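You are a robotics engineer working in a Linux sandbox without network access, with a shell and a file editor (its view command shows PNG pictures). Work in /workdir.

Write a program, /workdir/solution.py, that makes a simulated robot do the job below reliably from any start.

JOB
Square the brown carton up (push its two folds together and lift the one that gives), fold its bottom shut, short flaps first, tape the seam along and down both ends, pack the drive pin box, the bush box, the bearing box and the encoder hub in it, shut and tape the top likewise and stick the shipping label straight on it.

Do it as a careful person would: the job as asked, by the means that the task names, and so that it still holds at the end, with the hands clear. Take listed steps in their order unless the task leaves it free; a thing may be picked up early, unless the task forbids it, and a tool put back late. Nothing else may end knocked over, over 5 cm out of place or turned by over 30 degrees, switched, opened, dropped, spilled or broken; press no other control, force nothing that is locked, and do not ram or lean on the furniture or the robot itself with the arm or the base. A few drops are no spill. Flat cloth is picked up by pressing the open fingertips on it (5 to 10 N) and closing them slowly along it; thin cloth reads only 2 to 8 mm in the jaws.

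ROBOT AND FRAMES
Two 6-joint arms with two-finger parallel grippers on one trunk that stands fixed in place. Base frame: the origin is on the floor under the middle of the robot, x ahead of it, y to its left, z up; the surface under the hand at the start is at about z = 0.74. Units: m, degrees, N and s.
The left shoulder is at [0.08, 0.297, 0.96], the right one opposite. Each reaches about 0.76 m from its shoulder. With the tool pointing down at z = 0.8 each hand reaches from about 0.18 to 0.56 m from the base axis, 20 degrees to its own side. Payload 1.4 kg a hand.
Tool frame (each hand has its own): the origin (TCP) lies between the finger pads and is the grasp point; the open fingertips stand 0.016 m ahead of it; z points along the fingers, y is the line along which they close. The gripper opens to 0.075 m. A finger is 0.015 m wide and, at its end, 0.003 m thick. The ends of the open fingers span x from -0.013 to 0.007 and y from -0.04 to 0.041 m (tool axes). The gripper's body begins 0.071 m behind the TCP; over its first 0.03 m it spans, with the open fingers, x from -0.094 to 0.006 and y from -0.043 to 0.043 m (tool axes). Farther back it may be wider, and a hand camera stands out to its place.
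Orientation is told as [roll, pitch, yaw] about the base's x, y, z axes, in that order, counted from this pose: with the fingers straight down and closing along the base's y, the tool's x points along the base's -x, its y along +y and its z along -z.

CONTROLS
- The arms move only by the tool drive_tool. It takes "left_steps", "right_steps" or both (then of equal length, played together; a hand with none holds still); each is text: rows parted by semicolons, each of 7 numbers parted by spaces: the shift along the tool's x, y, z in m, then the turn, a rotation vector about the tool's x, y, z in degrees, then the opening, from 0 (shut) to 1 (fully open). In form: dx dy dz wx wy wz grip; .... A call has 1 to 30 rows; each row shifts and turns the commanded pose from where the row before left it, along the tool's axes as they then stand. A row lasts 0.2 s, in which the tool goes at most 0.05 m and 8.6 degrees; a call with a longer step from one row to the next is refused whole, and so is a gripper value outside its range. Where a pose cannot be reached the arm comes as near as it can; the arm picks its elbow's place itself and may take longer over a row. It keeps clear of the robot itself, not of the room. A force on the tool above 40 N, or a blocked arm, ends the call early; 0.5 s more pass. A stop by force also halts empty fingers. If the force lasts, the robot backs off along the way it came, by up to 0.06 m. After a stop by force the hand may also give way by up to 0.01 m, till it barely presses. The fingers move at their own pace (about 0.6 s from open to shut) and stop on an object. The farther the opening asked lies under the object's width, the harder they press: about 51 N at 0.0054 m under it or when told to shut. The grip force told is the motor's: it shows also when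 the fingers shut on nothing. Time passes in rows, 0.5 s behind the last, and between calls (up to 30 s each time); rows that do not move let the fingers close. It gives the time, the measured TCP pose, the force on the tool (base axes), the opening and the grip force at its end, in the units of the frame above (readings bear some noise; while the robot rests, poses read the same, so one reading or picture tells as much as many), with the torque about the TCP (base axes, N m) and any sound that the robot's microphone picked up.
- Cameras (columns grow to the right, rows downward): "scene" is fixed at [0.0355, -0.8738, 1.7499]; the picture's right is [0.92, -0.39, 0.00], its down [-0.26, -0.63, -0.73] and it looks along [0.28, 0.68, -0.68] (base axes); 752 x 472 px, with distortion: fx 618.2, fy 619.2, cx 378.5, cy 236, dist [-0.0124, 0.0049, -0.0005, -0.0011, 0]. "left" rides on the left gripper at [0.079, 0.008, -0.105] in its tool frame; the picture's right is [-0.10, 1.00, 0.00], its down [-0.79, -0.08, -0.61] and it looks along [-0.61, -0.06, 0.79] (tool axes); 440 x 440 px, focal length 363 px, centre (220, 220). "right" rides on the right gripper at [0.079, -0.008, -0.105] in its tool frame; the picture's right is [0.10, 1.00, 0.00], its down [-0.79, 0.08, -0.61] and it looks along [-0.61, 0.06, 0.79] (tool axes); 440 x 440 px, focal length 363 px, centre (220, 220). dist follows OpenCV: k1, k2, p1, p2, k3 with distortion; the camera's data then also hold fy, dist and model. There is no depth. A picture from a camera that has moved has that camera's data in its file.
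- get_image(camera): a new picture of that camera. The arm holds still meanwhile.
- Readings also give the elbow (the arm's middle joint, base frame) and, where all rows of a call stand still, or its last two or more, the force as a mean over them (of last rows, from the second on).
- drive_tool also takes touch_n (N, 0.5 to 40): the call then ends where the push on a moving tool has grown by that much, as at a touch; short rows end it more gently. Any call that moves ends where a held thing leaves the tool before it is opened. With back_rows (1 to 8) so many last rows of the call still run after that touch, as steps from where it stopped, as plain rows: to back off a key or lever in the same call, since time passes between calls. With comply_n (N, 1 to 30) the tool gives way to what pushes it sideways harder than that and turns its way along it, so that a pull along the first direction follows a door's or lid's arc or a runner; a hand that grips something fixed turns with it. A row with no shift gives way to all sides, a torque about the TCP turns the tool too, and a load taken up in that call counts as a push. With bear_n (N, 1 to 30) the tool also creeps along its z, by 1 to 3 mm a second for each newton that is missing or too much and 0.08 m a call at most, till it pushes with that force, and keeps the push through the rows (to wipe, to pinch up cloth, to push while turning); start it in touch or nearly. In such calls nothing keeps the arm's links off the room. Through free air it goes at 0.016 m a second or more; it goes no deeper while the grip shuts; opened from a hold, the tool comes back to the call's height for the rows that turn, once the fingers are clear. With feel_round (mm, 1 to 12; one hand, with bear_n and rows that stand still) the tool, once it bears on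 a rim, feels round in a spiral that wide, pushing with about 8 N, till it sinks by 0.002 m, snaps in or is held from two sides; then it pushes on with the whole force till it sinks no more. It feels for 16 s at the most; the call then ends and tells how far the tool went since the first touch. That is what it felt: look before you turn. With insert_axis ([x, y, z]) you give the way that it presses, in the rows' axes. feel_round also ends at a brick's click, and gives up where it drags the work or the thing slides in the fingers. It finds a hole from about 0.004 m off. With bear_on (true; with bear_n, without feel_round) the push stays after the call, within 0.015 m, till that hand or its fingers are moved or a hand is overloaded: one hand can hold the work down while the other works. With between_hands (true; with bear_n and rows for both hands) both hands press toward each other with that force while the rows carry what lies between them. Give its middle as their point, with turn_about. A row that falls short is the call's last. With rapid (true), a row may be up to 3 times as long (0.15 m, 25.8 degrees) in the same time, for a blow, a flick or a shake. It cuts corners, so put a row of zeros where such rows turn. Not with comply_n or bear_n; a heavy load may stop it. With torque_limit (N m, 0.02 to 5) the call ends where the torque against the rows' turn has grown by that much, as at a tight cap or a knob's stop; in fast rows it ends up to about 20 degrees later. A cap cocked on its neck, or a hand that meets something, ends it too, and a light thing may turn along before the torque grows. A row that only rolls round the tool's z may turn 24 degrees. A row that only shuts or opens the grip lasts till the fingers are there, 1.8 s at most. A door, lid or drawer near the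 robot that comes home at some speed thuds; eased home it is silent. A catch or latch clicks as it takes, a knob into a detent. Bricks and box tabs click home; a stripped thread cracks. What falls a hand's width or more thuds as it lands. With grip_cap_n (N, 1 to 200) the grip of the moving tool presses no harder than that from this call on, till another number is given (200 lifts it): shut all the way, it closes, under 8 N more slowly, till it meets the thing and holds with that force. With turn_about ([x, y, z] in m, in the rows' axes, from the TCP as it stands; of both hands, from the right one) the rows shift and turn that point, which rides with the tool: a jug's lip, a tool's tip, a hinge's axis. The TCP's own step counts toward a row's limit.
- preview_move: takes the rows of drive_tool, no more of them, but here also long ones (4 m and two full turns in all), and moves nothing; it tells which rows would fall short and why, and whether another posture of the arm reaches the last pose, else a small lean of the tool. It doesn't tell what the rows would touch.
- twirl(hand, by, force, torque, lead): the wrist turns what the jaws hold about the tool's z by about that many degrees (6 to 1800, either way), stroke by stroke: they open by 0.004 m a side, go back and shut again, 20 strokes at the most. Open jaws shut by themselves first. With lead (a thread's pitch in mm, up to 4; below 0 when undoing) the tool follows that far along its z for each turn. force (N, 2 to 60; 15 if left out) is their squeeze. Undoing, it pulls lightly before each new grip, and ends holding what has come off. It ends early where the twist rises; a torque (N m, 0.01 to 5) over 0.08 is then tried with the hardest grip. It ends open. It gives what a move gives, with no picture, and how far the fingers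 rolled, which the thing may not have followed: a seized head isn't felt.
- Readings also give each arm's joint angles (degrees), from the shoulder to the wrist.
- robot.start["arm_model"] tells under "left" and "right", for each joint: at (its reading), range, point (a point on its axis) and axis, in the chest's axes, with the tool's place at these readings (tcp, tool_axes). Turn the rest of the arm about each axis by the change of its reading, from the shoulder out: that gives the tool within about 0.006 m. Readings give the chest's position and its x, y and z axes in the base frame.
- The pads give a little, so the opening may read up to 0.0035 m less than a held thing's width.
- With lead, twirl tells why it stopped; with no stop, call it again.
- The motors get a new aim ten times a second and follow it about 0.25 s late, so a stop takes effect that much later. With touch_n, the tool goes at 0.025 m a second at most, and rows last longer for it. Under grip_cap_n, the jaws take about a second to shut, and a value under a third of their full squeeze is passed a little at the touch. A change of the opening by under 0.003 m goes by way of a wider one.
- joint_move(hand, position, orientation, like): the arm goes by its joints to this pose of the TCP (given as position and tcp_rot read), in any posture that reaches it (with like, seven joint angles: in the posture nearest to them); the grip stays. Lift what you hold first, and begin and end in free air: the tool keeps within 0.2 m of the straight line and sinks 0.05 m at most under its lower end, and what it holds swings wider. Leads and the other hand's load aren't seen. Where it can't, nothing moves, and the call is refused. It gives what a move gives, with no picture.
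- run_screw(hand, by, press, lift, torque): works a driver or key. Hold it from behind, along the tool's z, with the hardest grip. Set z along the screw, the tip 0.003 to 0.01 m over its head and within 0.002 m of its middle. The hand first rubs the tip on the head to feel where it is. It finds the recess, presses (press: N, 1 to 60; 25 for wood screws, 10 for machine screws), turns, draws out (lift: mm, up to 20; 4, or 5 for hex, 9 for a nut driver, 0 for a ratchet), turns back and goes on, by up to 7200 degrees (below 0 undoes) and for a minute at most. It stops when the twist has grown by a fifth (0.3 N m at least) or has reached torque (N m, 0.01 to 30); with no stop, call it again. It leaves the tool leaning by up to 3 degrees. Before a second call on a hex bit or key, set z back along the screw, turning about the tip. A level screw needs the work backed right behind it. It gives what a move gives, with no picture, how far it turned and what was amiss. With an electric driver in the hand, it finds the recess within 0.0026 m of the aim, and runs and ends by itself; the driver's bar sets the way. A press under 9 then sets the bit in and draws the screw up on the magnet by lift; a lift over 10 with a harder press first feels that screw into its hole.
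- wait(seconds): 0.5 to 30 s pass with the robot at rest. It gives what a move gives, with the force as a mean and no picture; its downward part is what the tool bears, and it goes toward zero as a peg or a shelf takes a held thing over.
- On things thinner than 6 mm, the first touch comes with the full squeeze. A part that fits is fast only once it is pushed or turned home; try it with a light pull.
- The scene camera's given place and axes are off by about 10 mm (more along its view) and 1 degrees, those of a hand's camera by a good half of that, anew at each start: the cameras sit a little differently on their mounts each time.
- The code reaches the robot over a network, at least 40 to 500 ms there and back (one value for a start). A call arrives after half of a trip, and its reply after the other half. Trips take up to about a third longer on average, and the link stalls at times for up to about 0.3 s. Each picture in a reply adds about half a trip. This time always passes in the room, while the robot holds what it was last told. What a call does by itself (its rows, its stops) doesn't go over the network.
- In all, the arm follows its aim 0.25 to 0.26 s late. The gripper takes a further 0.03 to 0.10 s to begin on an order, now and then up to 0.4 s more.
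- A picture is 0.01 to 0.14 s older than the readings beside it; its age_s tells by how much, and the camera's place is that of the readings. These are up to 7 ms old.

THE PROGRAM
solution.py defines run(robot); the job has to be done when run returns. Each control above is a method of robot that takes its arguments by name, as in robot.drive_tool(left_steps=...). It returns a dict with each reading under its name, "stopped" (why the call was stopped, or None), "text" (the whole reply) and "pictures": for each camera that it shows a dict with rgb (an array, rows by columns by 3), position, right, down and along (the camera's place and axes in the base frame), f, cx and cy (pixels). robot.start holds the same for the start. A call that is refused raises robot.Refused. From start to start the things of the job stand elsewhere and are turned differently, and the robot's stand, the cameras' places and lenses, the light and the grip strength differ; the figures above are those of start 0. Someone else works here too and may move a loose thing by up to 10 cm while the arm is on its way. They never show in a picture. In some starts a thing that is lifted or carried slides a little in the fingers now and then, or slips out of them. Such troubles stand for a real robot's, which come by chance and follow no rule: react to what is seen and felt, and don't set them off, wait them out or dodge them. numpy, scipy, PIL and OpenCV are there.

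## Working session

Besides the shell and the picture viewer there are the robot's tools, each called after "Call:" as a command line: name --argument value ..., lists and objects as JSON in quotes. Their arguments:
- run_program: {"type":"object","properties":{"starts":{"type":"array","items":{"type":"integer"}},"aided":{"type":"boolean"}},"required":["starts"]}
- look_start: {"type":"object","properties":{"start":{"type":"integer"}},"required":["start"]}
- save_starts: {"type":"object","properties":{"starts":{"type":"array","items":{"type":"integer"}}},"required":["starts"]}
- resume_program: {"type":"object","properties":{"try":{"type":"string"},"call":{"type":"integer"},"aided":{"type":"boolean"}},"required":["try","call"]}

Start 0 reads:
time_s: 0.0
left_position: [0.3066, 0.2518, 0.9552]
left_tcp_rot: [0.3, -0.4, -0.6]
left_ft_force: [-0.1, 0.6, -0.1]
left_ft_torque: [0.0, 0.02, -0.02]
left_finger_gap: 0.075
left_grasp_force: 0.2
left_joint angles: [9.7, 4.9, 0.0, 105.1, 69.7, 90.3, 9.1]
left_elbow: [0.102, 0.293, 1.2231]
right_position: [0.2722, -0.0331, 0.9561]
right_tcp_rot: [0.2, -0.3, 0.5]
right_ft_force: [0.3, -0.4, -0.2]
right_ft_torque: [-0.01, -0.01, 0.03]
right_finger_gap: 0.075
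right_grasp_force: 0.1
right_joint angles: [46.2, 21.4, 0.0, 84.4, 73.8, 90.1, 45.8]
right_elbow: [0.141, -0.2159, 1.206]
chest position: [0.0001, -0.0002, 0.96]
chest axes: [[1.0, 0.0004, 0.0], [-0.0004, 1.0, 0.0], [0.0, 0.0, 1.0]]
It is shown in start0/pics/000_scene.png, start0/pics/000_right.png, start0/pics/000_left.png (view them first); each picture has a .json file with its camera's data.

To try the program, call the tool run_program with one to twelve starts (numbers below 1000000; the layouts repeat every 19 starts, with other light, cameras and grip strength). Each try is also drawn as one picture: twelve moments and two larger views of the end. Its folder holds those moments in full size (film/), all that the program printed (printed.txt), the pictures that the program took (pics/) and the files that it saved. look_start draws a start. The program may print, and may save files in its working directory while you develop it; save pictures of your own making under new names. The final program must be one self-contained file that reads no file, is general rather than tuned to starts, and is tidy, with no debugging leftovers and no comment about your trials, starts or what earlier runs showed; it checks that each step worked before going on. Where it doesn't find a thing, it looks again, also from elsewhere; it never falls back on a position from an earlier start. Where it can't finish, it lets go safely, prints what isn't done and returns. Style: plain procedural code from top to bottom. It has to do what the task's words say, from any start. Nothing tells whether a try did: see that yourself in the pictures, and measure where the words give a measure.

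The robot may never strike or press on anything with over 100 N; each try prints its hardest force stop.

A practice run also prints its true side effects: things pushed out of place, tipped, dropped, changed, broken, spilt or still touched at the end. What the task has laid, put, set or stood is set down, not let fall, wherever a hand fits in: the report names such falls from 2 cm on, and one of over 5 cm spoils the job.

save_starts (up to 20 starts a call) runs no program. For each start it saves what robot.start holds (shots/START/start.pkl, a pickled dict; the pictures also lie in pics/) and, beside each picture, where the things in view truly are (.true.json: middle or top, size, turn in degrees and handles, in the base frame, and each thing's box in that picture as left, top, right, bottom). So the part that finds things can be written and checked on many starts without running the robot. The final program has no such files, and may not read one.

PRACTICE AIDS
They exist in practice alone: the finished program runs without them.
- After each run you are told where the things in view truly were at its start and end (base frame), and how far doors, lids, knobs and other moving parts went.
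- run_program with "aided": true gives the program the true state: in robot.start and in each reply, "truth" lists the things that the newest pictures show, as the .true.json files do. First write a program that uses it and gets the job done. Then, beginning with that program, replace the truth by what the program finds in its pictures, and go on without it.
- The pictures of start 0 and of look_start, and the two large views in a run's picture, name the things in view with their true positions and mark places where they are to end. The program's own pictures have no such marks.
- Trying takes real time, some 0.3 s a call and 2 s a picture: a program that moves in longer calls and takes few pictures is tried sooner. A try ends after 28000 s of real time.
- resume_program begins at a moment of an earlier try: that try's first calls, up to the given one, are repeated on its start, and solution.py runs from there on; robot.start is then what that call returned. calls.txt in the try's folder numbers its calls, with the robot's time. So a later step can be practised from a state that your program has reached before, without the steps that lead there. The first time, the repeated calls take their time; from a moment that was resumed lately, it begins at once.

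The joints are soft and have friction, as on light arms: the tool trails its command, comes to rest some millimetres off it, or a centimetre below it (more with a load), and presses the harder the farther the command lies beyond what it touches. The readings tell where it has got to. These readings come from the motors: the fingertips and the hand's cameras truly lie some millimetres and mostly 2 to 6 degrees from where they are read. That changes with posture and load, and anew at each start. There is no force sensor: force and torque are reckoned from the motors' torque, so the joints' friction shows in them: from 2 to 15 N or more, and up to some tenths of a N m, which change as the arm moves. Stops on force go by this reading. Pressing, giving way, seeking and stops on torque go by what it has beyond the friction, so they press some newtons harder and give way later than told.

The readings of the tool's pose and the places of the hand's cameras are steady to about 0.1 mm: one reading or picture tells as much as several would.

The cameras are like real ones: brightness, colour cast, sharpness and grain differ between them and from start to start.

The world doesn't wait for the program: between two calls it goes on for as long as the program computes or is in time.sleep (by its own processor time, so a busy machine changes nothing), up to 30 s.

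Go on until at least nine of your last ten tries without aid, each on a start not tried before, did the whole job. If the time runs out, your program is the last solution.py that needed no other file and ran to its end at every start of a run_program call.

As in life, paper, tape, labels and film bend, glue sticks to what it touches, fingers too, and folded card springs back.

```bash
cd /workdir; ls -laR . | head -50; nproc; free -g; python3 -V
```

```text
.:
total 16
drwxr-xr-x  4 agent agent 4096 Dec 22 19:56 .
drwxr-xr-x 22 root  root  4096 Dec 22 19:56 ..
drwxr-xr-x  2 agent agent 4096 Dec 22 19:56 pics
drwxr-xr-x  3 agent agent 4096 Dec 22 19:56 start0

./pics:
total 8
drwxr-xr-x 2 agent agent 4096 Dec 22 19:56 .
drwxr-xr-x 4 agent agent 4096 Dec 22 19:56 ..

./start0:
total 12
drwxr-xr-x 3 agent agent 4096 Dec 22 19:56 .
drwxr-xr-x 4 agent agent 4096 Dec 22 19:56 ..
drwxr-xr-x 2 agent agent 4096 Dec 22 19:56 pics

./start0/pics:
total 996
drwxr-xr-x 2 agent agent   4096 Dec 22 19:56 .
drwxr-xr-x 3 agent agent   4096 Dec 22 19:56 ..
-rw-r--r-- 1 agent agent    198 Jan  1  1970 000_left.json
-rw-r--r-- 1 agent agent 271996 Jan  1  1970 000_left.png
-rw-r--r-- 1 agent agent    198 Jan  1  1970 000_right.json
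-rw-r--r-- 1 agent agent 269878 Jan  1  1970 000_right.png
-rw-r--r-- 1 agent agent    279 Jan  1  1970 000_scene.json
-rw-r--r-- 1 agent agent 450576 Jan  1  1970 000_scene.png
2
               total        used        free      shared  buff/cache   available
Mem:               3           0           3           0           0           3
Swap:              0           0           0
Python 3.13.15
```

View /workdir/start0/pics/000_scene.png

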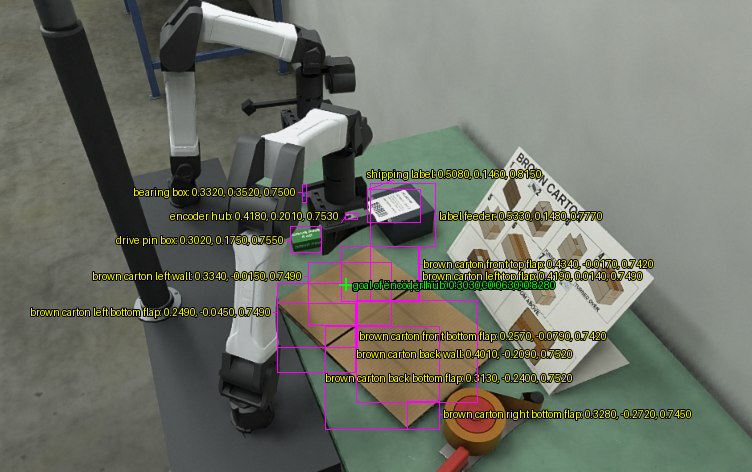

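View /workdir/start0/pics/000_right.png

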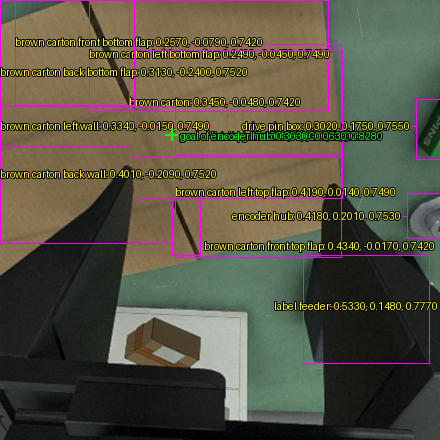

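View /workdir/start0/pics/000_left.png

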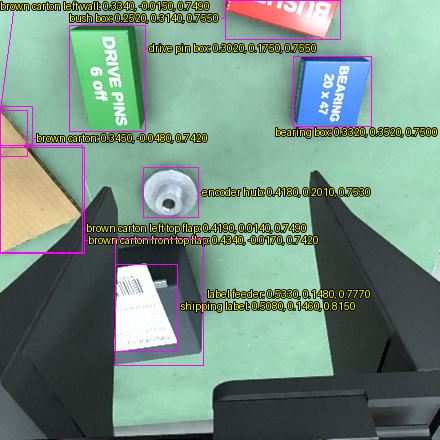

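Call:
save_starts --starts '[0,1,2,3,4,5,6,7,8,9,10,11,12,13,14,15,16,17,18]'

```text
shots/0: start.pkl, pics/000_scene.true.json, pics/000_right.true.json, pics/000_left.true.json
shots/1: start.pkl, pics/000_scene.true.json, pics/000_right.true.json, pics/000_left.true.json
shots/2: start.pkl, pics/000_scene.true.json, pics/000_right.true.json, pics/000_left.true.json
shots/3: start.pkl, pics/000_scene.true.json, pics/000_right.true.json, pics/000_left.true.json
shots/4: start.pkl, pics/000_scene.true.json, pics/000_right.true.json, pics/000_left.true.json
shots/5: start.pkl, pics/000_scene.true.json, pics/000_right.true.json, pics/000_left.true.json
shots/6: start.pkl, pics/000_scene.true.json, pics/000_right.true.json, pics/000_left.true.json
shots/7: start.pkl, pics/000_scene.true.json, pics/000_right.true.json, pics/000_left.true.json
shots/8: start.pkl, pics/000_scene.true.json, pics/000_right.true.json, pics/000_left.true.json
shots/9: start.pkl, pics/000_scene.true.json, pics/000_right.true.json, pics/000_left.true.json
shots/10: start.pkl, pics/000_scene.true.json, pics/000_right.true.json, pics/000_left.true.json
shots/11: start.pkl, pics/000_scene.true.json, pics/000_right.true.json, pics/000_left.true.json
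shots/12: start.pkl, pics/000_scene.true.json, pics/000_right.true.json, pics/000_left.true.json
shots/13: start.pkl, pics/000_scene.true.json, pics/000_right.true.json, pics/000_left.true.json
shots/14: start.pkl, pics/000_scene.true.json, pics/000_right.true.json, pics/000_left.true.json
shots/15: start.pkl, pics/000_scene.true.json, pics/000_right.true.json, pics/000_left.true.json
shots/16: start.pkl, pics/000_scene.true.json, pics/000_right.true.json, pics/000_left.true.json
shots/17: start.pkl, pics/000_scene.true.json, pics/000_right.true.json, pics/000_left.true.json
shots/18: start.pkl, pics/000_scene.true.json, pics/000_right.true.json, pics/000_left.true.json
```

```bash
cd /workdir; cat start0/pics/*.json; ls -R shots | head -40; pip list 2>/dev/null
```

```text
{"position": [0.2264, 0.2595, 1.0594], "right": [0.1092, 0.994, 0.0032], "down": [0.7827, -0.0879, 0.6162], "along": [0.6127, -0.0649, -0.7876], "f": 363.0, "cx": 220.0, "cy": 220.0, "age_s": 0.089}{"position": [0.1919, -0.0431, 1.0604], "right": [-0.1052, 0.9944, 0.001], "down": [0.7843, 0.0824, 0.6149], "along": [0.6114, 0.0655, -0.7886], "f": 363.0, "cx": 220.0, "cy": 220.0, "age_s": 0.085}{"position": [0.0355, -0.8738, 1.7499], "right": [0.9218, -0.3877, 0.0], "down": [-0.2635, -0.6266, -0.7335], "along": [0.2844, 0.6761, -0.6797], "f": 618.2, "cx": 378.5, "cy": 236.0, "fy": 619.2, "dist": [-0.0124, 0.0049, -0.0005, -0.0011, 0], "model": "radial", "age_s": 0.086}shots:
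0
1
10
11
12
13
14
15
16
17
18
2
3
4
5
6
7
8
9

shots/0:
pics
start.pkl

shots/0/pics:
000_left.json
000_left.png
000_left.true.json
000_right.json
000_right.png
000_right.true.json
000_scene.json
000_scene.png
000_scene.true.json

shots/1:
pics
start.pkl
```

```bash
cd /workdir; cat shots/0/pics/000_scene.true.json; echo; python3 -c "
import pickle
d=pickle.load(open('shots/0/start.pkl','rb'))
for k,v in d.items():
    if k=='pictures':
        for c,p in v.items(): print(c,{a:(b if a!='rgb' else b.shape) for a,b in p.items()})
    else: print(k,':',v)
"; python3 -c "
import numpy, scipy, cv2, PIL; print(numpy.__version__, scipy.__version__, cv2.__version__, PIL.__version__)
try:
    import matplotlib; print('mpl')
except Exception as e: print(e)
try:
    import mujoco; print('mj')
except Exception as e: print(e)
"
```

```text
{"time_s": 0.0, "things": [{"name": "brown carton", "centre": [0.345, -0.048, 0.742], "size": [0.24, 0.101, 0.004], "yaw": -71.0, "tilt": 0, "foot_top_z": [0.74, 0.743]}, {"name": "drive pin box", "centre": [0.302, 0.175, 0.755], "size": [0.075, 0.042, 0.03], "yaw": -6.0, "tilt": 0, "foot_top_z": [0.74, 0.77], "box": [290, 226, 321, 252]}, {"name": "brown carton inside", "top": [0.303, -0.063, 0.828], "size": [0.228, 0.158], "yaw": -71.0}, {"name": "bush box", "centre": [0.252, 0.314, 0.755], "size": [0.075, 0.05, 0.03], "yaw": -110.0, "tilt": 0, "foot_top_z": [0.74, 0.77]}, {"name": "bearing box", "centre": [0.332, 0.352, 0.75], "size": [0.052, 0.052, 0.02], "yaw": -7.0, "tilt": 0, "foot_top_z": [0.74, 0.76], "box": [302, 184, 306, 202]}, {"name": "encoder hub", "centre": [0.418, 0.201, 0.753], "size": [0.054, 0.054, 0.026], "yaw": -116.0, "tilt": 0, "foot_top_z": [0.74, 0.766], "box": [345, 213, 357, 219]}, {"name": "shipping label", "centre":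 [0.508, 0.146, 0.815], "size": [0.076, 0.114, 0.0], "yaw": -85.0, "tilt": 0, "foot_top_z": [0.814, 0.816], "box": [367, 189, 420, 222]}, {"name": "brown carton left bottom flap", "centre": [0.249, -0.045, 0.749], "handles": [[0.225, -0.082, 0.75]], "moves": "turns", "axis": [0.33, -0.94, 0.03], "pivot": [0.29, -0.031, 0.749], "now": 0.0, "shut_open": [90.0, 0.0], "box": [277, 283, 357, 347]}, {"name": "brown carton left wall", "centre": [0.334, -0.015, 0.749], "moves": "turns", "axis": [-0.94, -0.33, 0.0], "pivot": [0.362, -0.096, 0.75], "now": 2.0, "shut_open": [90.0, 0.0], "box": [308, 262, 391, 325]}, {"name": "brown carton front bottom flap", "centre": [0.257, -0.079, 0.742], "handles": [[0.211, -0.054, 0.742]], "moves": "turns", "axis": [-0.33, 0.94, 0.0], "pivot": [0.297, -0.065, 0.742], "now": 0.0, "shut_open": [90.0, 0.0], "box": [277, 303, 355, 372]}, {"name": "brown carton left top flap", "centre": [0.419, 0.014, 0.749], "handles": [[0.451, 0.026, 0.749]], "moves": "turns", "axis": [-0.33, 0.94, -0.03], "pivot": [0.378, 0.0, 0.749], "now": 0.0, "shut_open": [90.0, 0.0], "box": [341, 246, 418, 301]}, {"name": "brown carton front top flap", "centre": [0.434, -0.017, 0.742], "handles": [[0.467, -0.006, 0.742]], "moves": "turns", "axis": [0.33, -0.94, 0.0], "pivot": [0.393, -0.032, 0.742], "now": 0.0, "shut_open": [90.0, 0.0], "box": [370, 246, 419, 301]}, {"name": "brown carton back bottom flap", "centre": [0.313, -0.24, 0.752], "handles": [[0.293, -0.288, 0.752]], "moves": "turns", "axis": [0.33, -0.94, 0.0], "pivot": [0.354, -0.226, 0.752], "now": 0.0, "shut_open": [90.0, 0.0], "box": [325, 326, 439, 429]}, {"name": "brown carton back wall", "centre": [0.401, -0.209, 0.752], "moves": "turns", "axis": [-0.94, -0.33, 0.0], "pivot": [0.441, -0.322, 0.75], "now": 178.0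, "shut_open": [90.0, 0.0], "box": [356, 300, 477, 402]}, {"name": "label feeder", "centre": [0.533, 0.148, 0.777], "size": [0.12, 0.118, 0.075], "yaw": -85.0, "tilt": 0, "foot_top_z": [0.74, 0.815], "box": [370, 183, 435, 246]}, {"name": "brown carton right bottom flap", "centre": [0.328, -0.272, 0.745], "handles": [[0.286, -0.257, 0.744]], "moves": "turns", "axis": [-0.33, 0.94, -0.03], "pivot": [0.369, -0.257, 0.745], "now": -0.0, "shut_open": [90.0, 0.0], "box": [407, 401, 439, 429]}]}
stopped : None
text : time_s: 0.0
left_position: [0.3066, 0.2518, 0.9552]
left_tcp_rot: [0.3, -0.4, -0.6]
left_ft_force: [-0.1, 0.6, -0.1]
left_ft_torque: [0.0, 0.02, -0.02]
left_finger_gap: 0.075
left_grasp_force: 0.2
left_joint angles: [9.7, 4.9, 0.0, 105.1, 69.7, 90.3, 9.1]
left_elbow: [0.102, 0.293, 1.2231]
right_position: [0.2722, -0.0331, 0.9561]
right_tcp_rot: [0.2, -0.3, 0.5]
right_ft_force: [0.3, -0.4, -0.2]
right_ft_torque: [-0.01, -0.01, 0.03]
right_finger_gap: 0.075
right_grasp_force: 0.1
right_joint angles: [46.2, 21.4, 0.0, 84.4, 73.8, 90.1, 45.8]
right_elbow: [0.141, -0.2159, 1.206]
chest position: [0.0001, -0.0002, 0.96]
chest axes: [[1.0, 0.0004, 0.0], [-0.0004, 1.0, 0.0], [0.0, 0.0, 1.0]]
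time_s : 0.0
left_position : [0.3066, 0.2518, 0.9552]
left_tcp_rot : [0.3, -0.4, -0.6]
left_ft_force : [-0.1, 0.6, -0.1]
left_ft_torque : [0.0, 0.02, -0.02]
left_finger_gap : 0.075
left_grasp_force : 0.2
left_joint angles : [9.7, 4.9, 0.0, 105.1, 69.7, 90.3, 9.1]
left_elbow : [0.102, 0.293, 1.2231]
right_position : [0.2722, -0.0331, 0.9561]
right_tcp_rot : [0.2, -0.3, 0.5]
right_ft_force : [0.3, -0.4, -0.2]
right_ft_torque : [-0.01, -0.01, 0.03]
right_finger_gap : 0.075
right_grasp_force : 0.1
right_joint angles : [46.2, 21.4, 0.0, 84.4, 73.8, 90.1, 45.8]
right_elbow : [0.141, -0.2159, 1.206]
chest position : [0.0001, -0.0002, 0.96]
chest axes : [[1.0, 0.0004, 0.0], [-0.0004, 1.0, 0.0], [0.0, 0.0, 1.0]]
scene {'position': array([ 0.0355, -0.8738,  1.7499]), 'right': array([ 0.9218, -0.3877,  0.    ]), 'down': array([-0.2635, -0.6266, -0.7335]), 'along': array([ 0.2844,  0.6761, -0.6797]), 'f': 618.2, 'cx': 378.5, 'cy': 236.0, 'fy': 619.2, 'dist': array([-0.0124,  0.0049, -0.0005, -0.0011,  0.    ]), 'model': 'radial', 'age_s': 0.086, 'rgb': (472, 752, 3)}
right {'position': array([ 0.1919, -0.0431,  1.0604]), 'right': array([-0.1052,  0.9944,  0.001 ]), 'down': array([0.7843, 0.0824, 0.6149]), 'along': array([ 0.6114,  0.0655, -0.7886]), 'f': 363.0, 'cx': 220.0, 'cy': 220.0, 'age_s': 0.085, 'rgb': (440, 440, 3)}
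left {'position': array([0.2264, 0.2595, 1.0594]), 'right': array([0.1092, 0.994 , 0.0032]), 'down': array([ 0.7827, -0.0879,  0.6162]), 'along': array([ 0.6127, -0.0649, -0.7876]), 'f': 363.0, 'cx': 220.0, 'cy': 220.0, 'age_s': 0.089, 'rgb': (440, 440, 3)}
arm_model : {'left': {'at': [9.74, 4.88, 0.0, 105.09, 69.65, 90.33, 9.1], 'range': [[-148.0, 173.0], [-88.0, 118.0], [0.0, 0.0], [2.0, 175.0], [-88.0, 88.0], [2.0, 178.0], [-118.0, 118.0]], 'point': [[0.06, 0.3, -0.0409], [0.0797, 0.2966, 0.0], [0.0797, 0.2966, 0.0], [0.1018, 0.2928, 0.263], [0.349, 0.2504, 0.2358], [0.3884, 0.2436, 0.162], [0.3497, 0.2505, 0.1265]], 'axis': [[0.0, 0.0, -1.0], [0.1692, 0.9856, 0.0], [0.0, 0.0, 0.0], [0.1692, 0.9856, 0.0], [0.1692, 0.9856, 0.0], [0.9856, -0.1692, 0.0066], [-0.0075, -0.0046, 1.0]], 'slides': [False, False, False, False, False, False, False], 'tcp': [0.3067, 0.2515, -0.0048], 'tool_axes': [[-0.9999, 0.0111, -0.0075], [0.0111, 0.9999, 0.0047], [0.0075, 0.0046, -1.0]]}, 'right': {'at': [46.25, 21.44, 0.0, 84.44, 73.76, 90.1, 45.77], 'range': [[-148.0, 173.0], [-88.0, 118.0], [0.0, 0.0], [2.0, 175.0], [-88.0, 88.0], [2.0, 178.0], [-118.0, 118.0]], 'point': [[0.06, -0.3, -0.0409], [0.0738, -0.2855, 0.0], [0.0738, -0.2855, 0.0], [0.1405, -0.2158, 0.2457], [0.3149, -0.0338, 0.2364], [0.3425, -0.0049, 0.1626], [0.3154, -0.0333, 0.1271]], 'axis': [[0.0, 0.0, 1.0], [-0.7223, 0.6916, 0.0], [0.0, 0.0, 0.0], [-0.7223, 0.6916, 0.0], [-0.7223, 0.6916, 0.0], [-0.6915, -0.7223, -0.0062], [0.0056, 0.0032, -1.0]], 'slides': [False, False, False, False, False, False, False], 'tcp': [0.2721, -0.0333, -0.0041], 'tool_axes': [[-1.0, -0.0084, -0.0057], [-0.0084, 1.0, 0.0032], [0.0056, 0.0032, -1.0]]}}
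2.3.5 1.16.1 4.12.0 12.3.0
No module named 'matplotlib'
mj
```

Call:
look_start --start 1

```text
time_s: 0.0
left_position: [0.2991, 0.1525, 0.9988]
left_tcp_rot: [0.0, -0.5, -0.6]
left_ft_force: [-0.6, 0.5, -0.4]
left_ft_torque: [0.01, -0.01, 0.02]
left_finger_gap: 0.0751
left_grasp_force: 0.1
left_joint angles: [27.8, 10.1, 0.0, 89.2, 80.2, 90.3, 27.1]
left_elbow: [0.1181, 0.2686, 1.2198]
right_position: [0.2589, -0.0904, 1.0184]
right_tcp_rot: [0.2, -0.3, 0.5]
right_ft_force: [-1.2, -0.1, 0.0]
right_ft_torque: [0.0, 0.0, 0.02]
right_finger_gap: 0.0751
right_grasp_force: 0.2
right_joint angles: [40.8, 11.0, 0.0, 83.7, 84.9, 90.0, 40.3]
right_elbow: [0.1132, -0.254, 1.2191]
chest position: [0.0, -0.0001, 0.9601]
chest axes: [[1.0, 0.0, 0.0], [0.0, 1.0, 0.0], [0.0, 0.0, 1.0]]
pictures: runs/002_start1/pics/000_scene.png, runs/002_start1/pics/000_right.png, runs/002_start1/pics/000_left.png
```

```bash
cd /workdir; mkdir -p v; cat > mont.py <<'E'
import sys
from PIL import Image
def mont(files,out,cols=3,scale=1.0):
    ims=[Image.open(f).convert('RGB') for f in files]
    ims=[i.resize((int(i.width*scale),int(i.height*scale)),Image.LANCZOS) for i in ims]
    w=max(i.width for i in ims);h=max(i.height for i in ims)
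    rows=(len(ims)+cols-1)//cols
    M=Image.new('RGB',(w*cols,h*rows))
    for k,i in enumerate(ims): M.paste(i,((k%cols)*w,(k//cols)*h))
    M.save(out)
if __name__=='__main__':
    mont(sys.argv[4:],sys.argv[1],int(sys.argv[2]),float(sys.argv[3]))
E
python3 mont.py v/a.png 1 2 shots/0/pics/000_scene.png
python3 mont.py v/b.png 3 0.85 shots/{1,2,3,4,5,6,7,8,9}/pics/000_scene.png
python3 mont.py v/c.png 3 0.85 shots/{10,11,12,13,14,15,16,17,18}/pics/000_scene.png
```

```text
(no output)
```

View /workdir/v/a.png

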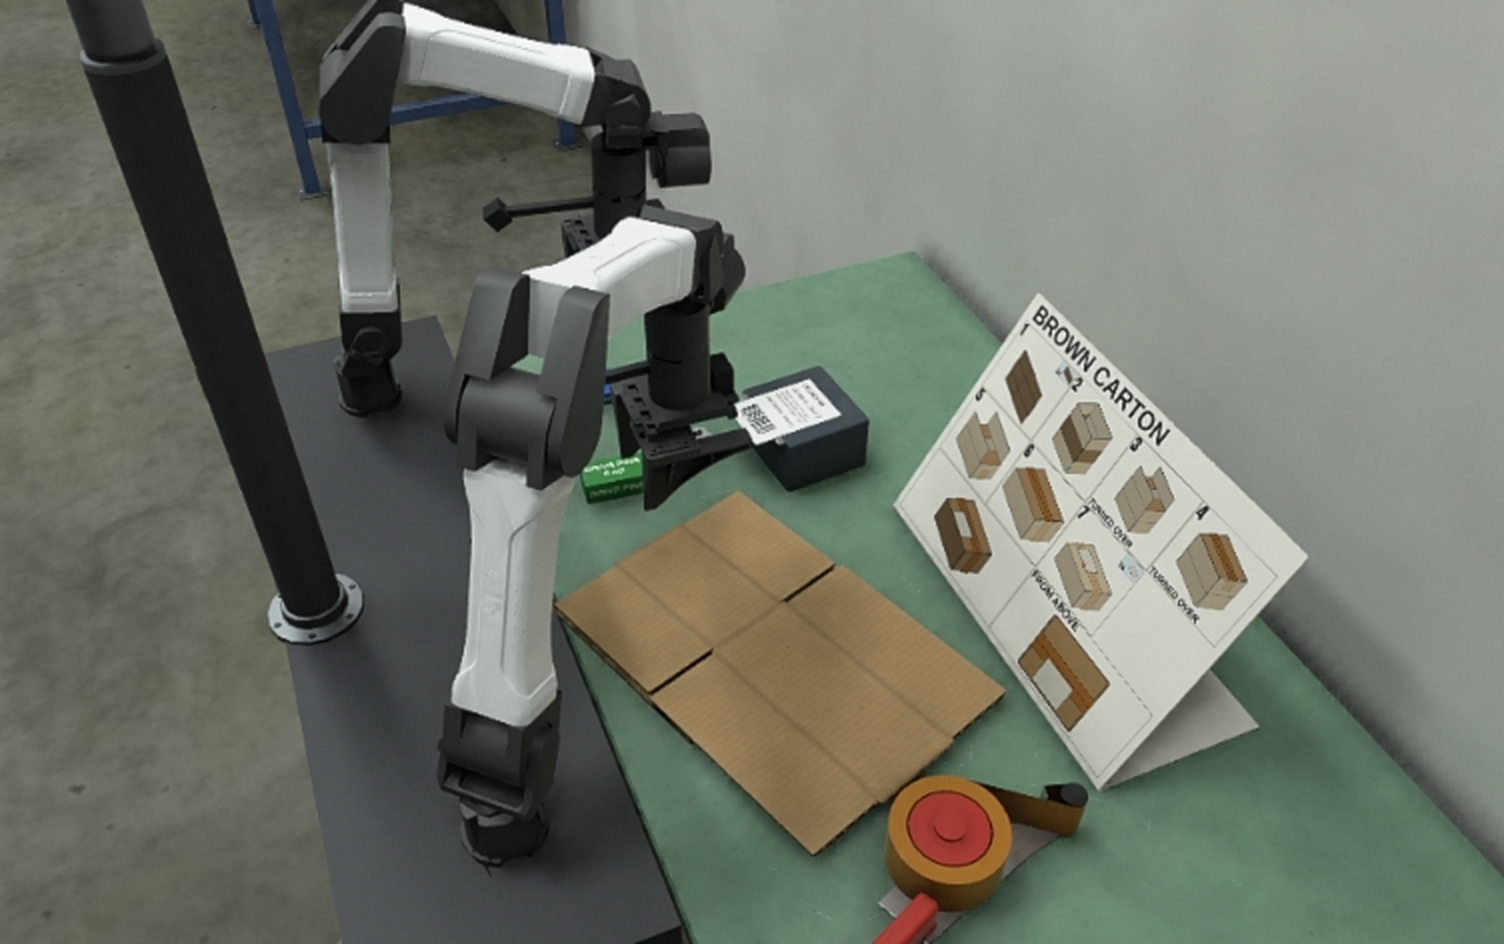

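View /workdir/v/b.png

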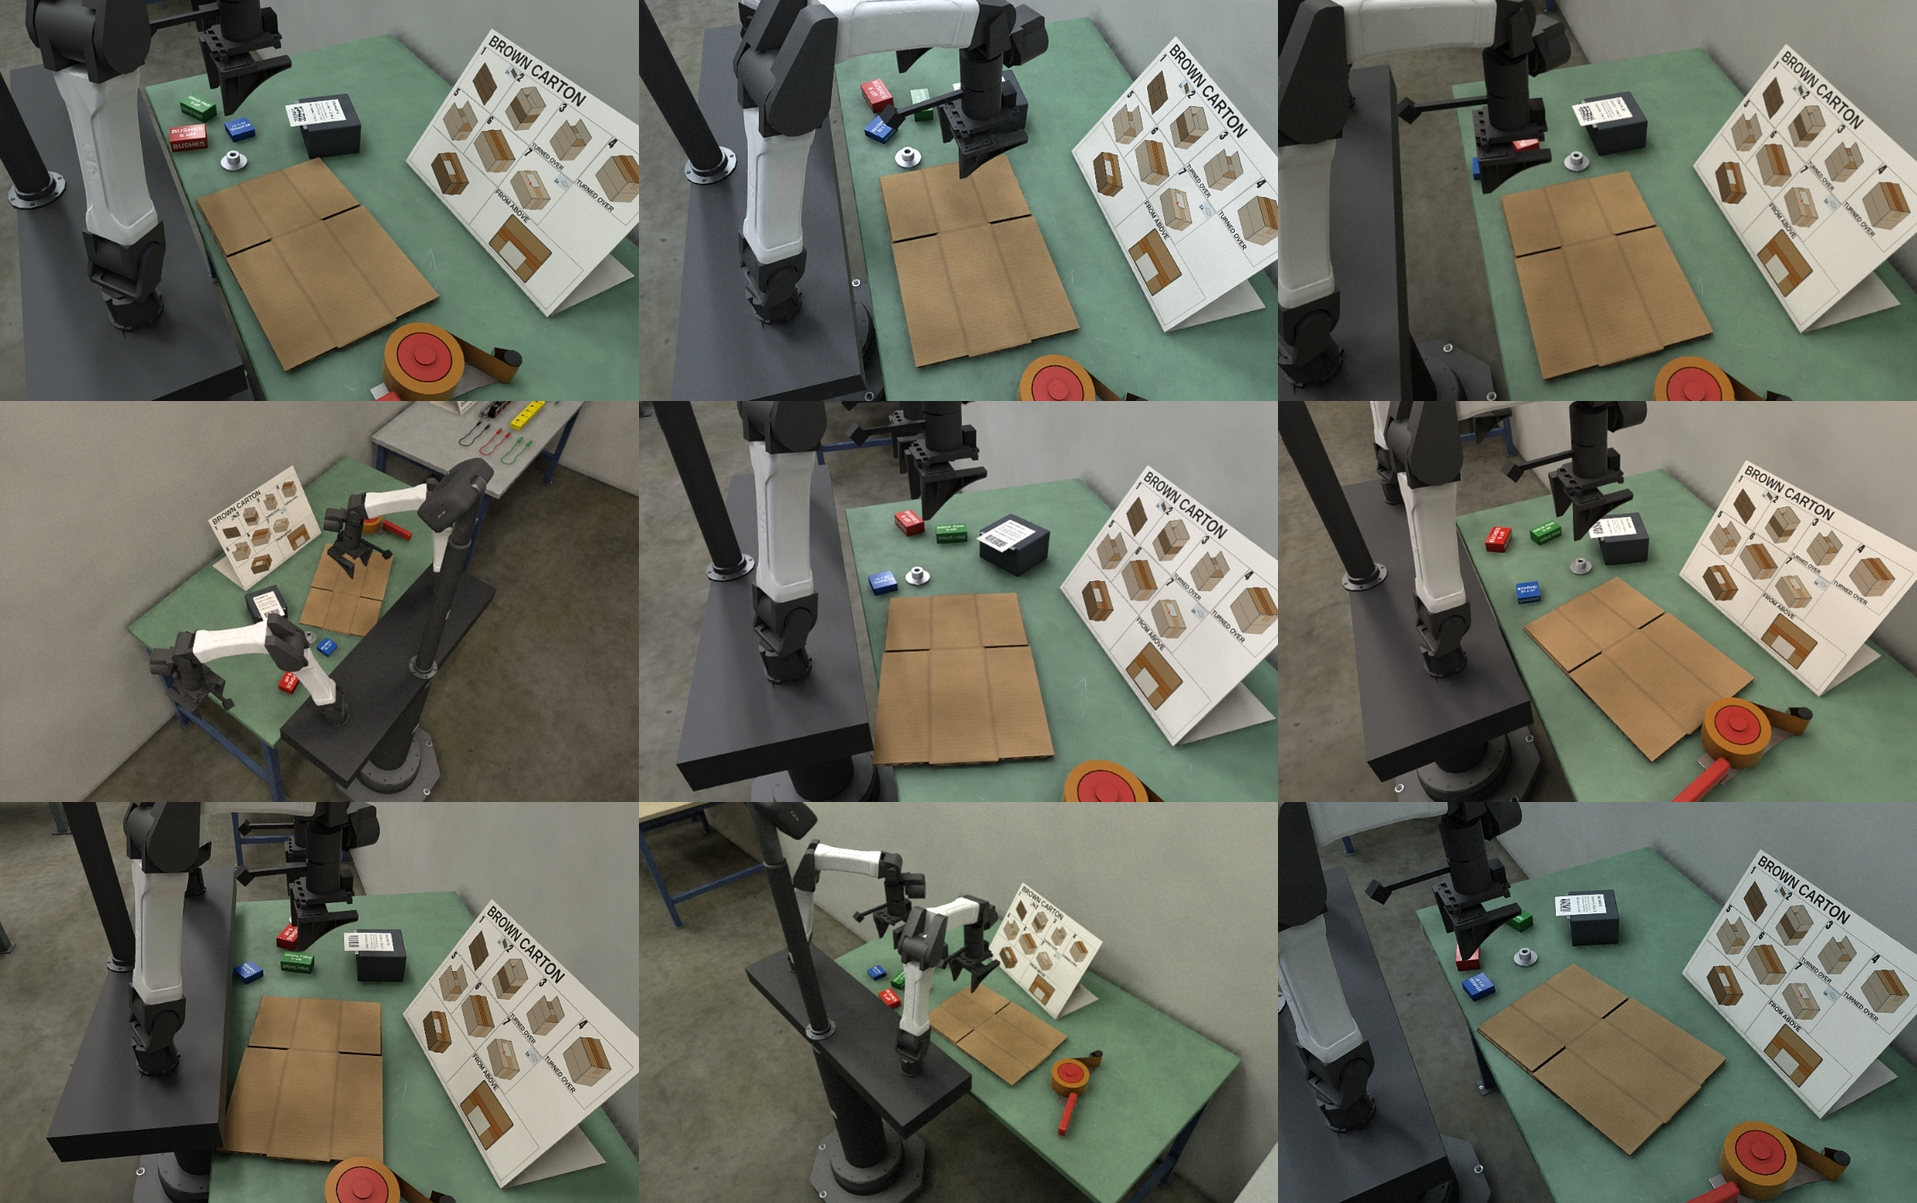

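View /workdir/v/c.png

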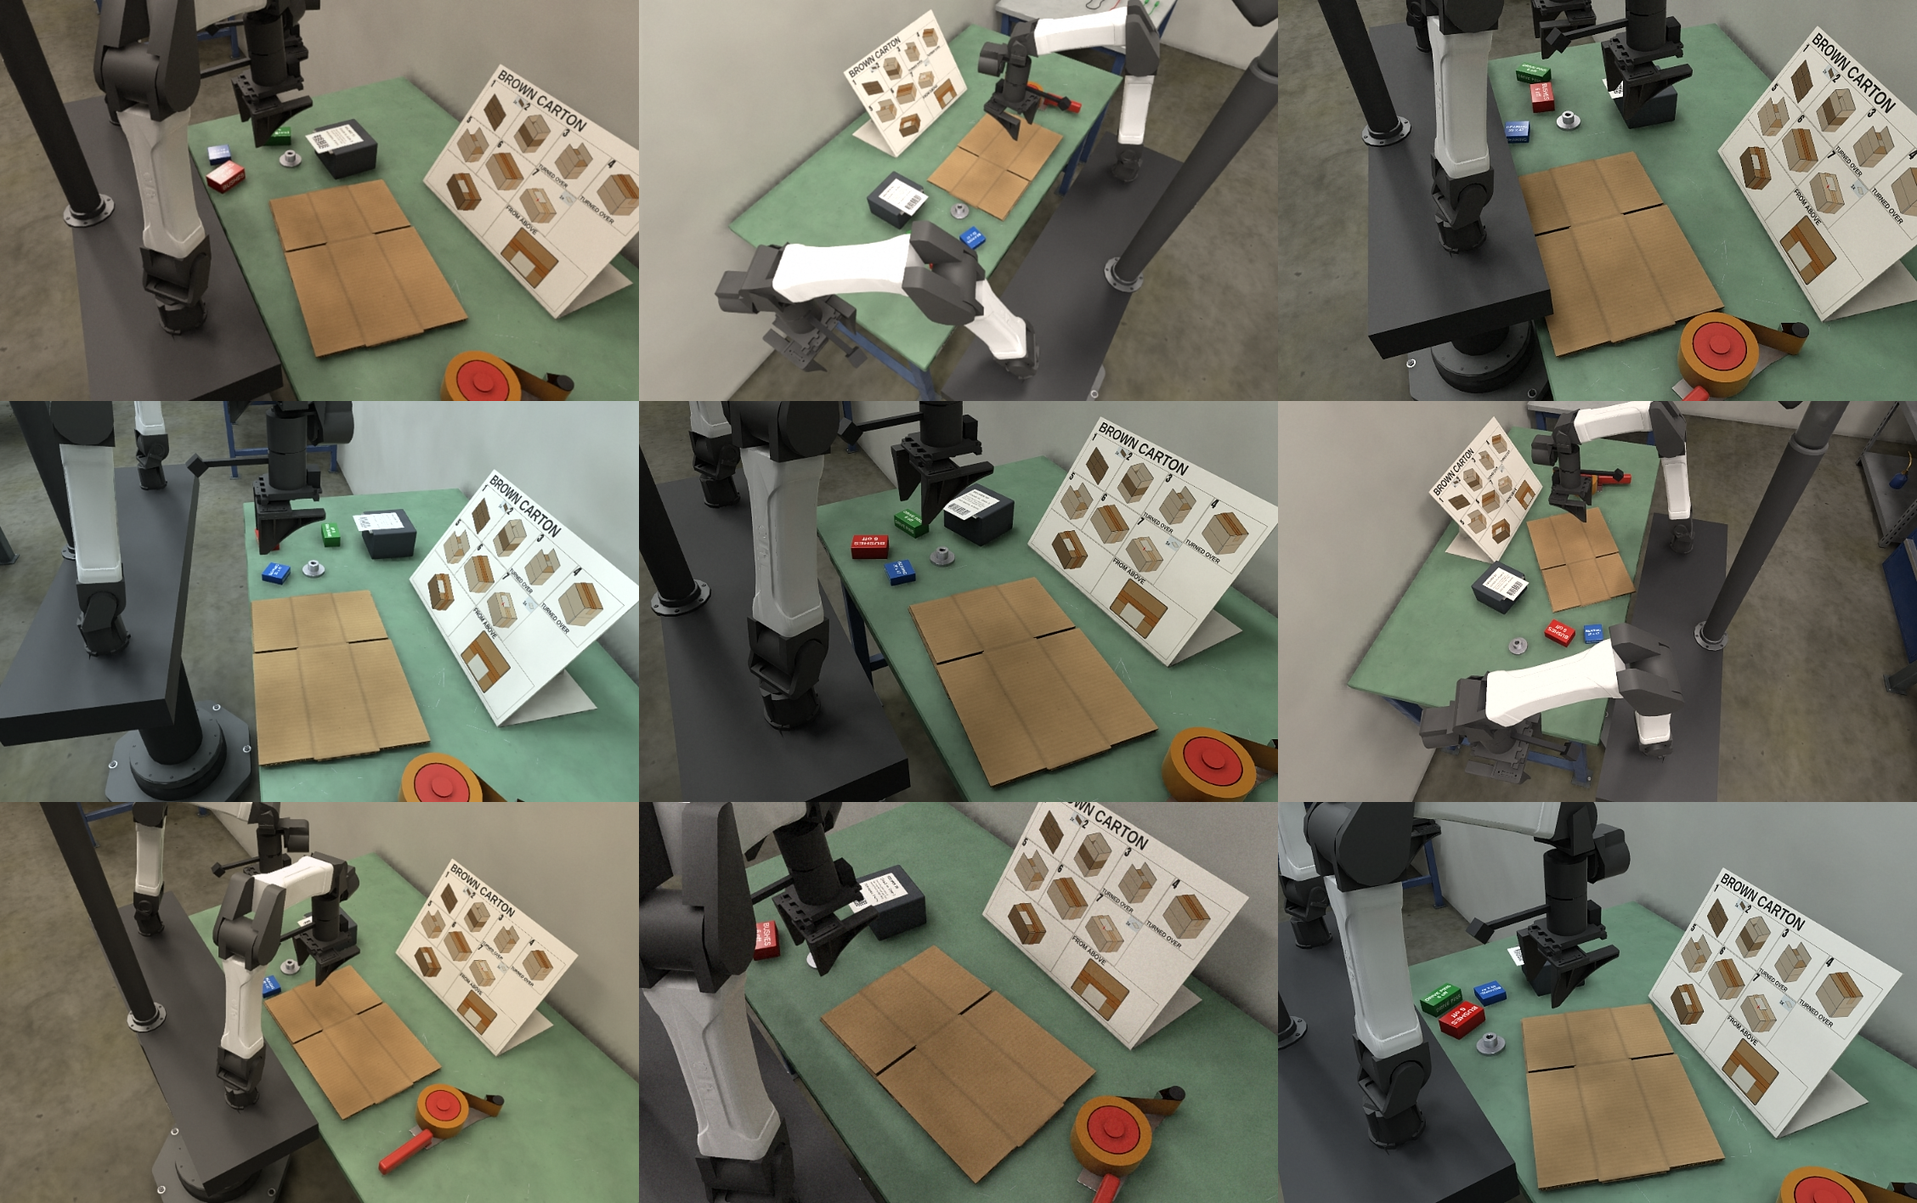

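```bash
cd /workdir; python3 - <<'E'
import json,pickle
names={}
for s in range(19):
    T={}
    for c in ['scene','left','right']:
        for t in json.load(open(f'shots/{s}/pics/000_{c}.true.json'))['things']:
            T[t['name']]=t
    for n in T: names.setdefault(n,T[n])
    def f(n):
        t=T.get(n)
        return '-' if not t else f"{t['centre'][0]:.3f},{t['centre'][1]:.3f},{t['yaw']:.0f}"
    print(s,'ct',f('brown carton'),T['brown carton']['size'],T['brown carton']['centre'][2],'gun',f('tape gun'),'lab',f('shipping label'),'|',f('drive pin box'),f('bush box'),f('bearing box'),f('encoder hub'))
print()
T={}
for c in ['scene','left','right']:
    for t in json.load(open(f'shots/8/pics/000_{c}.true.json'))['things']:
        T[t['name']]=t
for n in T:
    t=dict(T[n]); t.pop('box',None); print(t)
print(set(names)-set(T))
E
```

```text
0 ct 0.345,-0.048,-71 [0.24, 0.101, 0.004] 0.742 gun - lab 0.508,0.146,-85 | 0.302,0.175,-6 0.252,0.314,-110 0.332,0.352,-7 0.418,0.201,-116
1 ct 0.339,-0.113,-86 [0.24, 0.101, 0.004] 0.742 gun - lab 0.482,0.074,-103 | 0.280,0.280,-60 0.232,0.178,-13 0.343,0.168,-177 0.298,0.072,71
2 ct 0.375,-0.115,-90 [0.24, 0.101, 0.004] 0.742 gun - lab 0.490,0.130,-90 | 0.365,0.185,-93 0.272,0.239,-76 0.265,0.133,45 0.307,0.041,57Traceback (most recent call last):
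  File "<stdin>", line 12, in <module>
KeyError: 'brown carton'
```

```bash
cd /workdir; python3 - <<'E'
import json,pickle
names={}
for s in range(19):
    T={}
    for c in ['scene','left','right']:
        for t in json.load(open(f'shots/{s}/pics/000_{c}.true.json'))['things']:
            T[t['name']]=t
    for n in T: names.setdefault(n,T[n])
    def f(n):
        t=T.get(n)
        return '-' if not t else f"{t['centre'][0]:.3f},{t['centre'][1]:.3f},{t['yaw']:.0f}"
    print(s,'ct',f('brown carton'),f('brown carton inside') if 0 else '',T.get('brown carton',{}).get('centre',[0,0,0])[2],'fd',f('label feeder'),'|',f('drive pin box'),f('bush box'),f('bearing box'),f('encoder hub'))
print()
for n in names:
    t=dict(names[n]); t.pop('box',None); 
    if 'carton' not in n or n not in open('shots/0/pics/000_scene.true.json').read(): print(t)
E
```

```text
0 ct 0.345,-0.048,-71  0.742 fd 0.533,0.148,-85 | 0.302,0.175,-6 0.252,0.314,-110 0.332,0.352,-7 0.418,0.201,-116
1 ct 0.339,-0.113,-86  0.742 fd 0.508,0.068,-103 | 0.280,0.280,-60 0.232,0.178,-13 0.343,0.168,-177 0.298,0.072,71
2 ct 0.375,-0.115,-90  0.742 fd - | 0.365,0.185,-93 0.272,0.239,-76 0.265,0.133,45 0.307,0.041,57
3 ct -  0 fd - | 0.607,0.274,180 0.414,0.202,102 0.325,0.144,-97 0.513,0.110,0
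4 ct 0.344,-0.111,-66  0.742 fd 0.536,0.089,-117 | - 0.284,0.253,103 0.275,0.072,-91 0.351,0.078,-77
5 ct 0.350,-0.175,-102  0.742 fd 0.545,0.046,-60 | 0.429,0.171,-9 0.339,0.250,-75 0.237,0.020,-173 0.315,0.025,169
6 ct 0.384,-0.249,-76  0.742 fd - | 0.391,0.137,16 0.267,0.161,57 0.271,-0.069,-14 0.421,-0.030,110
7 ct 0.335,-0.154,-101  0.742 fd 0.510,0.076,-97 | 0.315,0.097,-18 0.307,0.213,-120 0.194,0.076,-55 0.333,0.313,-102
8 ct 0.405,-0.190,-88  0.742 fd - | 0.339,0.114,15 0.243,0.060,-100 0.299,0.212,-97 0.379,0.036,172
9 ct 0.458,-0.188,-72  0.742 fd - | 0.495,0.177,110 0.348,0.096,70 0.334,-0.011,98 0.460,0.035,165
10 ct 0.414,-0.123,-99  0.742 fd 0.516,0.080,-90 | 0.398,0.229,159 0.234,0.122,27 0.245,0.219,171 0.398,0.132,67
11 ct 0.425,-0.165,-90  0.742 fd 0.566,0.080,-90 | 0.442,0.144,158 - 0.328,0.054,73 0.411,-0.007,113
12 ct 0.286,-0.189,-89  0.742 fd 0.487,0.067,-91 | 0.279,0.271,-41 0.277,0.168,-98 0.198,0.064,-15 0.314,0.071,-139
13 ct 0.424,-0.209,-90  0.742 fd - | 0.512,0.146,87 0.343,0.150,-83 0.354,0.000,61 0.445,0.007,35
14 ct -  0 fd - | 0.432,0.200,-73 0.315,0.151,154 0.340,0.044,-96 0.443,0.059,72
15 ct 0.347,-0.217,-60  0.742 fd 0.578,-0.078,-108 | - 0.362,0.024,-17 0.267,0.002,-162 0.470,0.087,50
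16 ct 0.375,-0.115,-90  0.742 fd 0.516,0.130,-90 | 0.316,0.285,128 0.241,0.154,-159 0.274,0.041,-92 0.360,0.080,-90
17 ct 0.411,-0.102,-86  0.742 fd 0.517,0.156,-99 | 0.411,0.305,-95 0.275,0.236,-113 0.386,0.222,4 0.341,0.132,79
18 ct -  0 fd - | 0.242,0.100,23 0.253,0.010,-156 0.338,0.073,180 0.272,-0.081,15

{'name': 'drive pin box', 'centre': [0.302, 0.175, 0.755], 'size': [0.075, 0.042, 0.03], 'yaw': -6.0, 'tilt': 0, 'foot_top_z': [0.74, 0.77]}
{'name': 'bush box', 'centre': [0.252, 0.314, 0.755], 'size': [0.075, 0.05, 0.03], 'yaw': -110.0, 'tilt': 0, 'foot_top_z': [0.74, 0.77]}
{'name': 'bearing box', 'centre': [0.332, 0.352, 0.75], 'size': [0.052, 0.052, 0.02], 'yaw': -7.0, 'tilt': 0, 'foot_top_z': [0.74, 0.76]}
{'name': 'encoder hub', 'centre': [0.418, 0.201, 0.753], 'size': [0.054, 0.054, 0.026], 'yaw': -116.0, 'tilt': 0, 'foot_top_z': [0.74, 0.766]}
{'name': 'shipping label', 'centre': [0.508, 0.146, 0.815], 'size': [0.076, 0.114, 0.0], 'yaw': -85.0, 'tilt': 0, 'foot_top_z': [0.814, 0.816]}
{'name': 'label feeder', 'centre': [0.533, 0.148, 0.777], 'size': [0.12, 0.118, 0.075], 'yaw': -85.0, 'tilt': 0, 'foot_top_z': [0.74, 0.815]}
{'name': 'brown carton back top flap', 'centre': [0.469, -0.285, 0.752], 'handles': [[0.504, -0.285, 0.752]], 'moves': 'turns', 'axis': [0.0, 1.0, 0.0], 'pivot': [0.426, -0.285, 0.752], 'now': 0.0, 'shut_open': [90.0, 0.0]}
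{'name': 'brown carton right wall', 'centre': [0.375, -0.32, 0.745], 'moves': 'turns', 'axis': [-1.0, 0.0, 0.0], 'pivot': [0.375, -0.235, 0.743], 'now': 2.0, 'shut_open': [90.0, 0.0]}
{'name': 'red tape gun', 'centre': [0.444, -0.563, 0.769], 'size': [0.307, 0.125, 0.058], 'yaw': 5.0, 'tilt': 0, 'foot_top_z': [0.74, 0.798], 'handles': [[0.352, -0.588, 0.769]]}
{'name': 'brown carton right top flap', 'centre': [0.378, -0.393, 0.745], 'handles': [[0.413, -0.392, 0.745]], 'moves': 'turns', 'axis': [0.01, -1.0, 0.03], 'pivot': [0.335, -0.393, 0.745], 'now': -0.0, 'shut_open': [90.0, 0.0]}
{'name': 'leaflet', 'centre': [0.725, -0.405, 0.873], 'size': [0.42, 0.193, 0.265], 'yaw': -94.0, 'tilt': 0, 'foot_top_z': [0.74, 1.005]}
```

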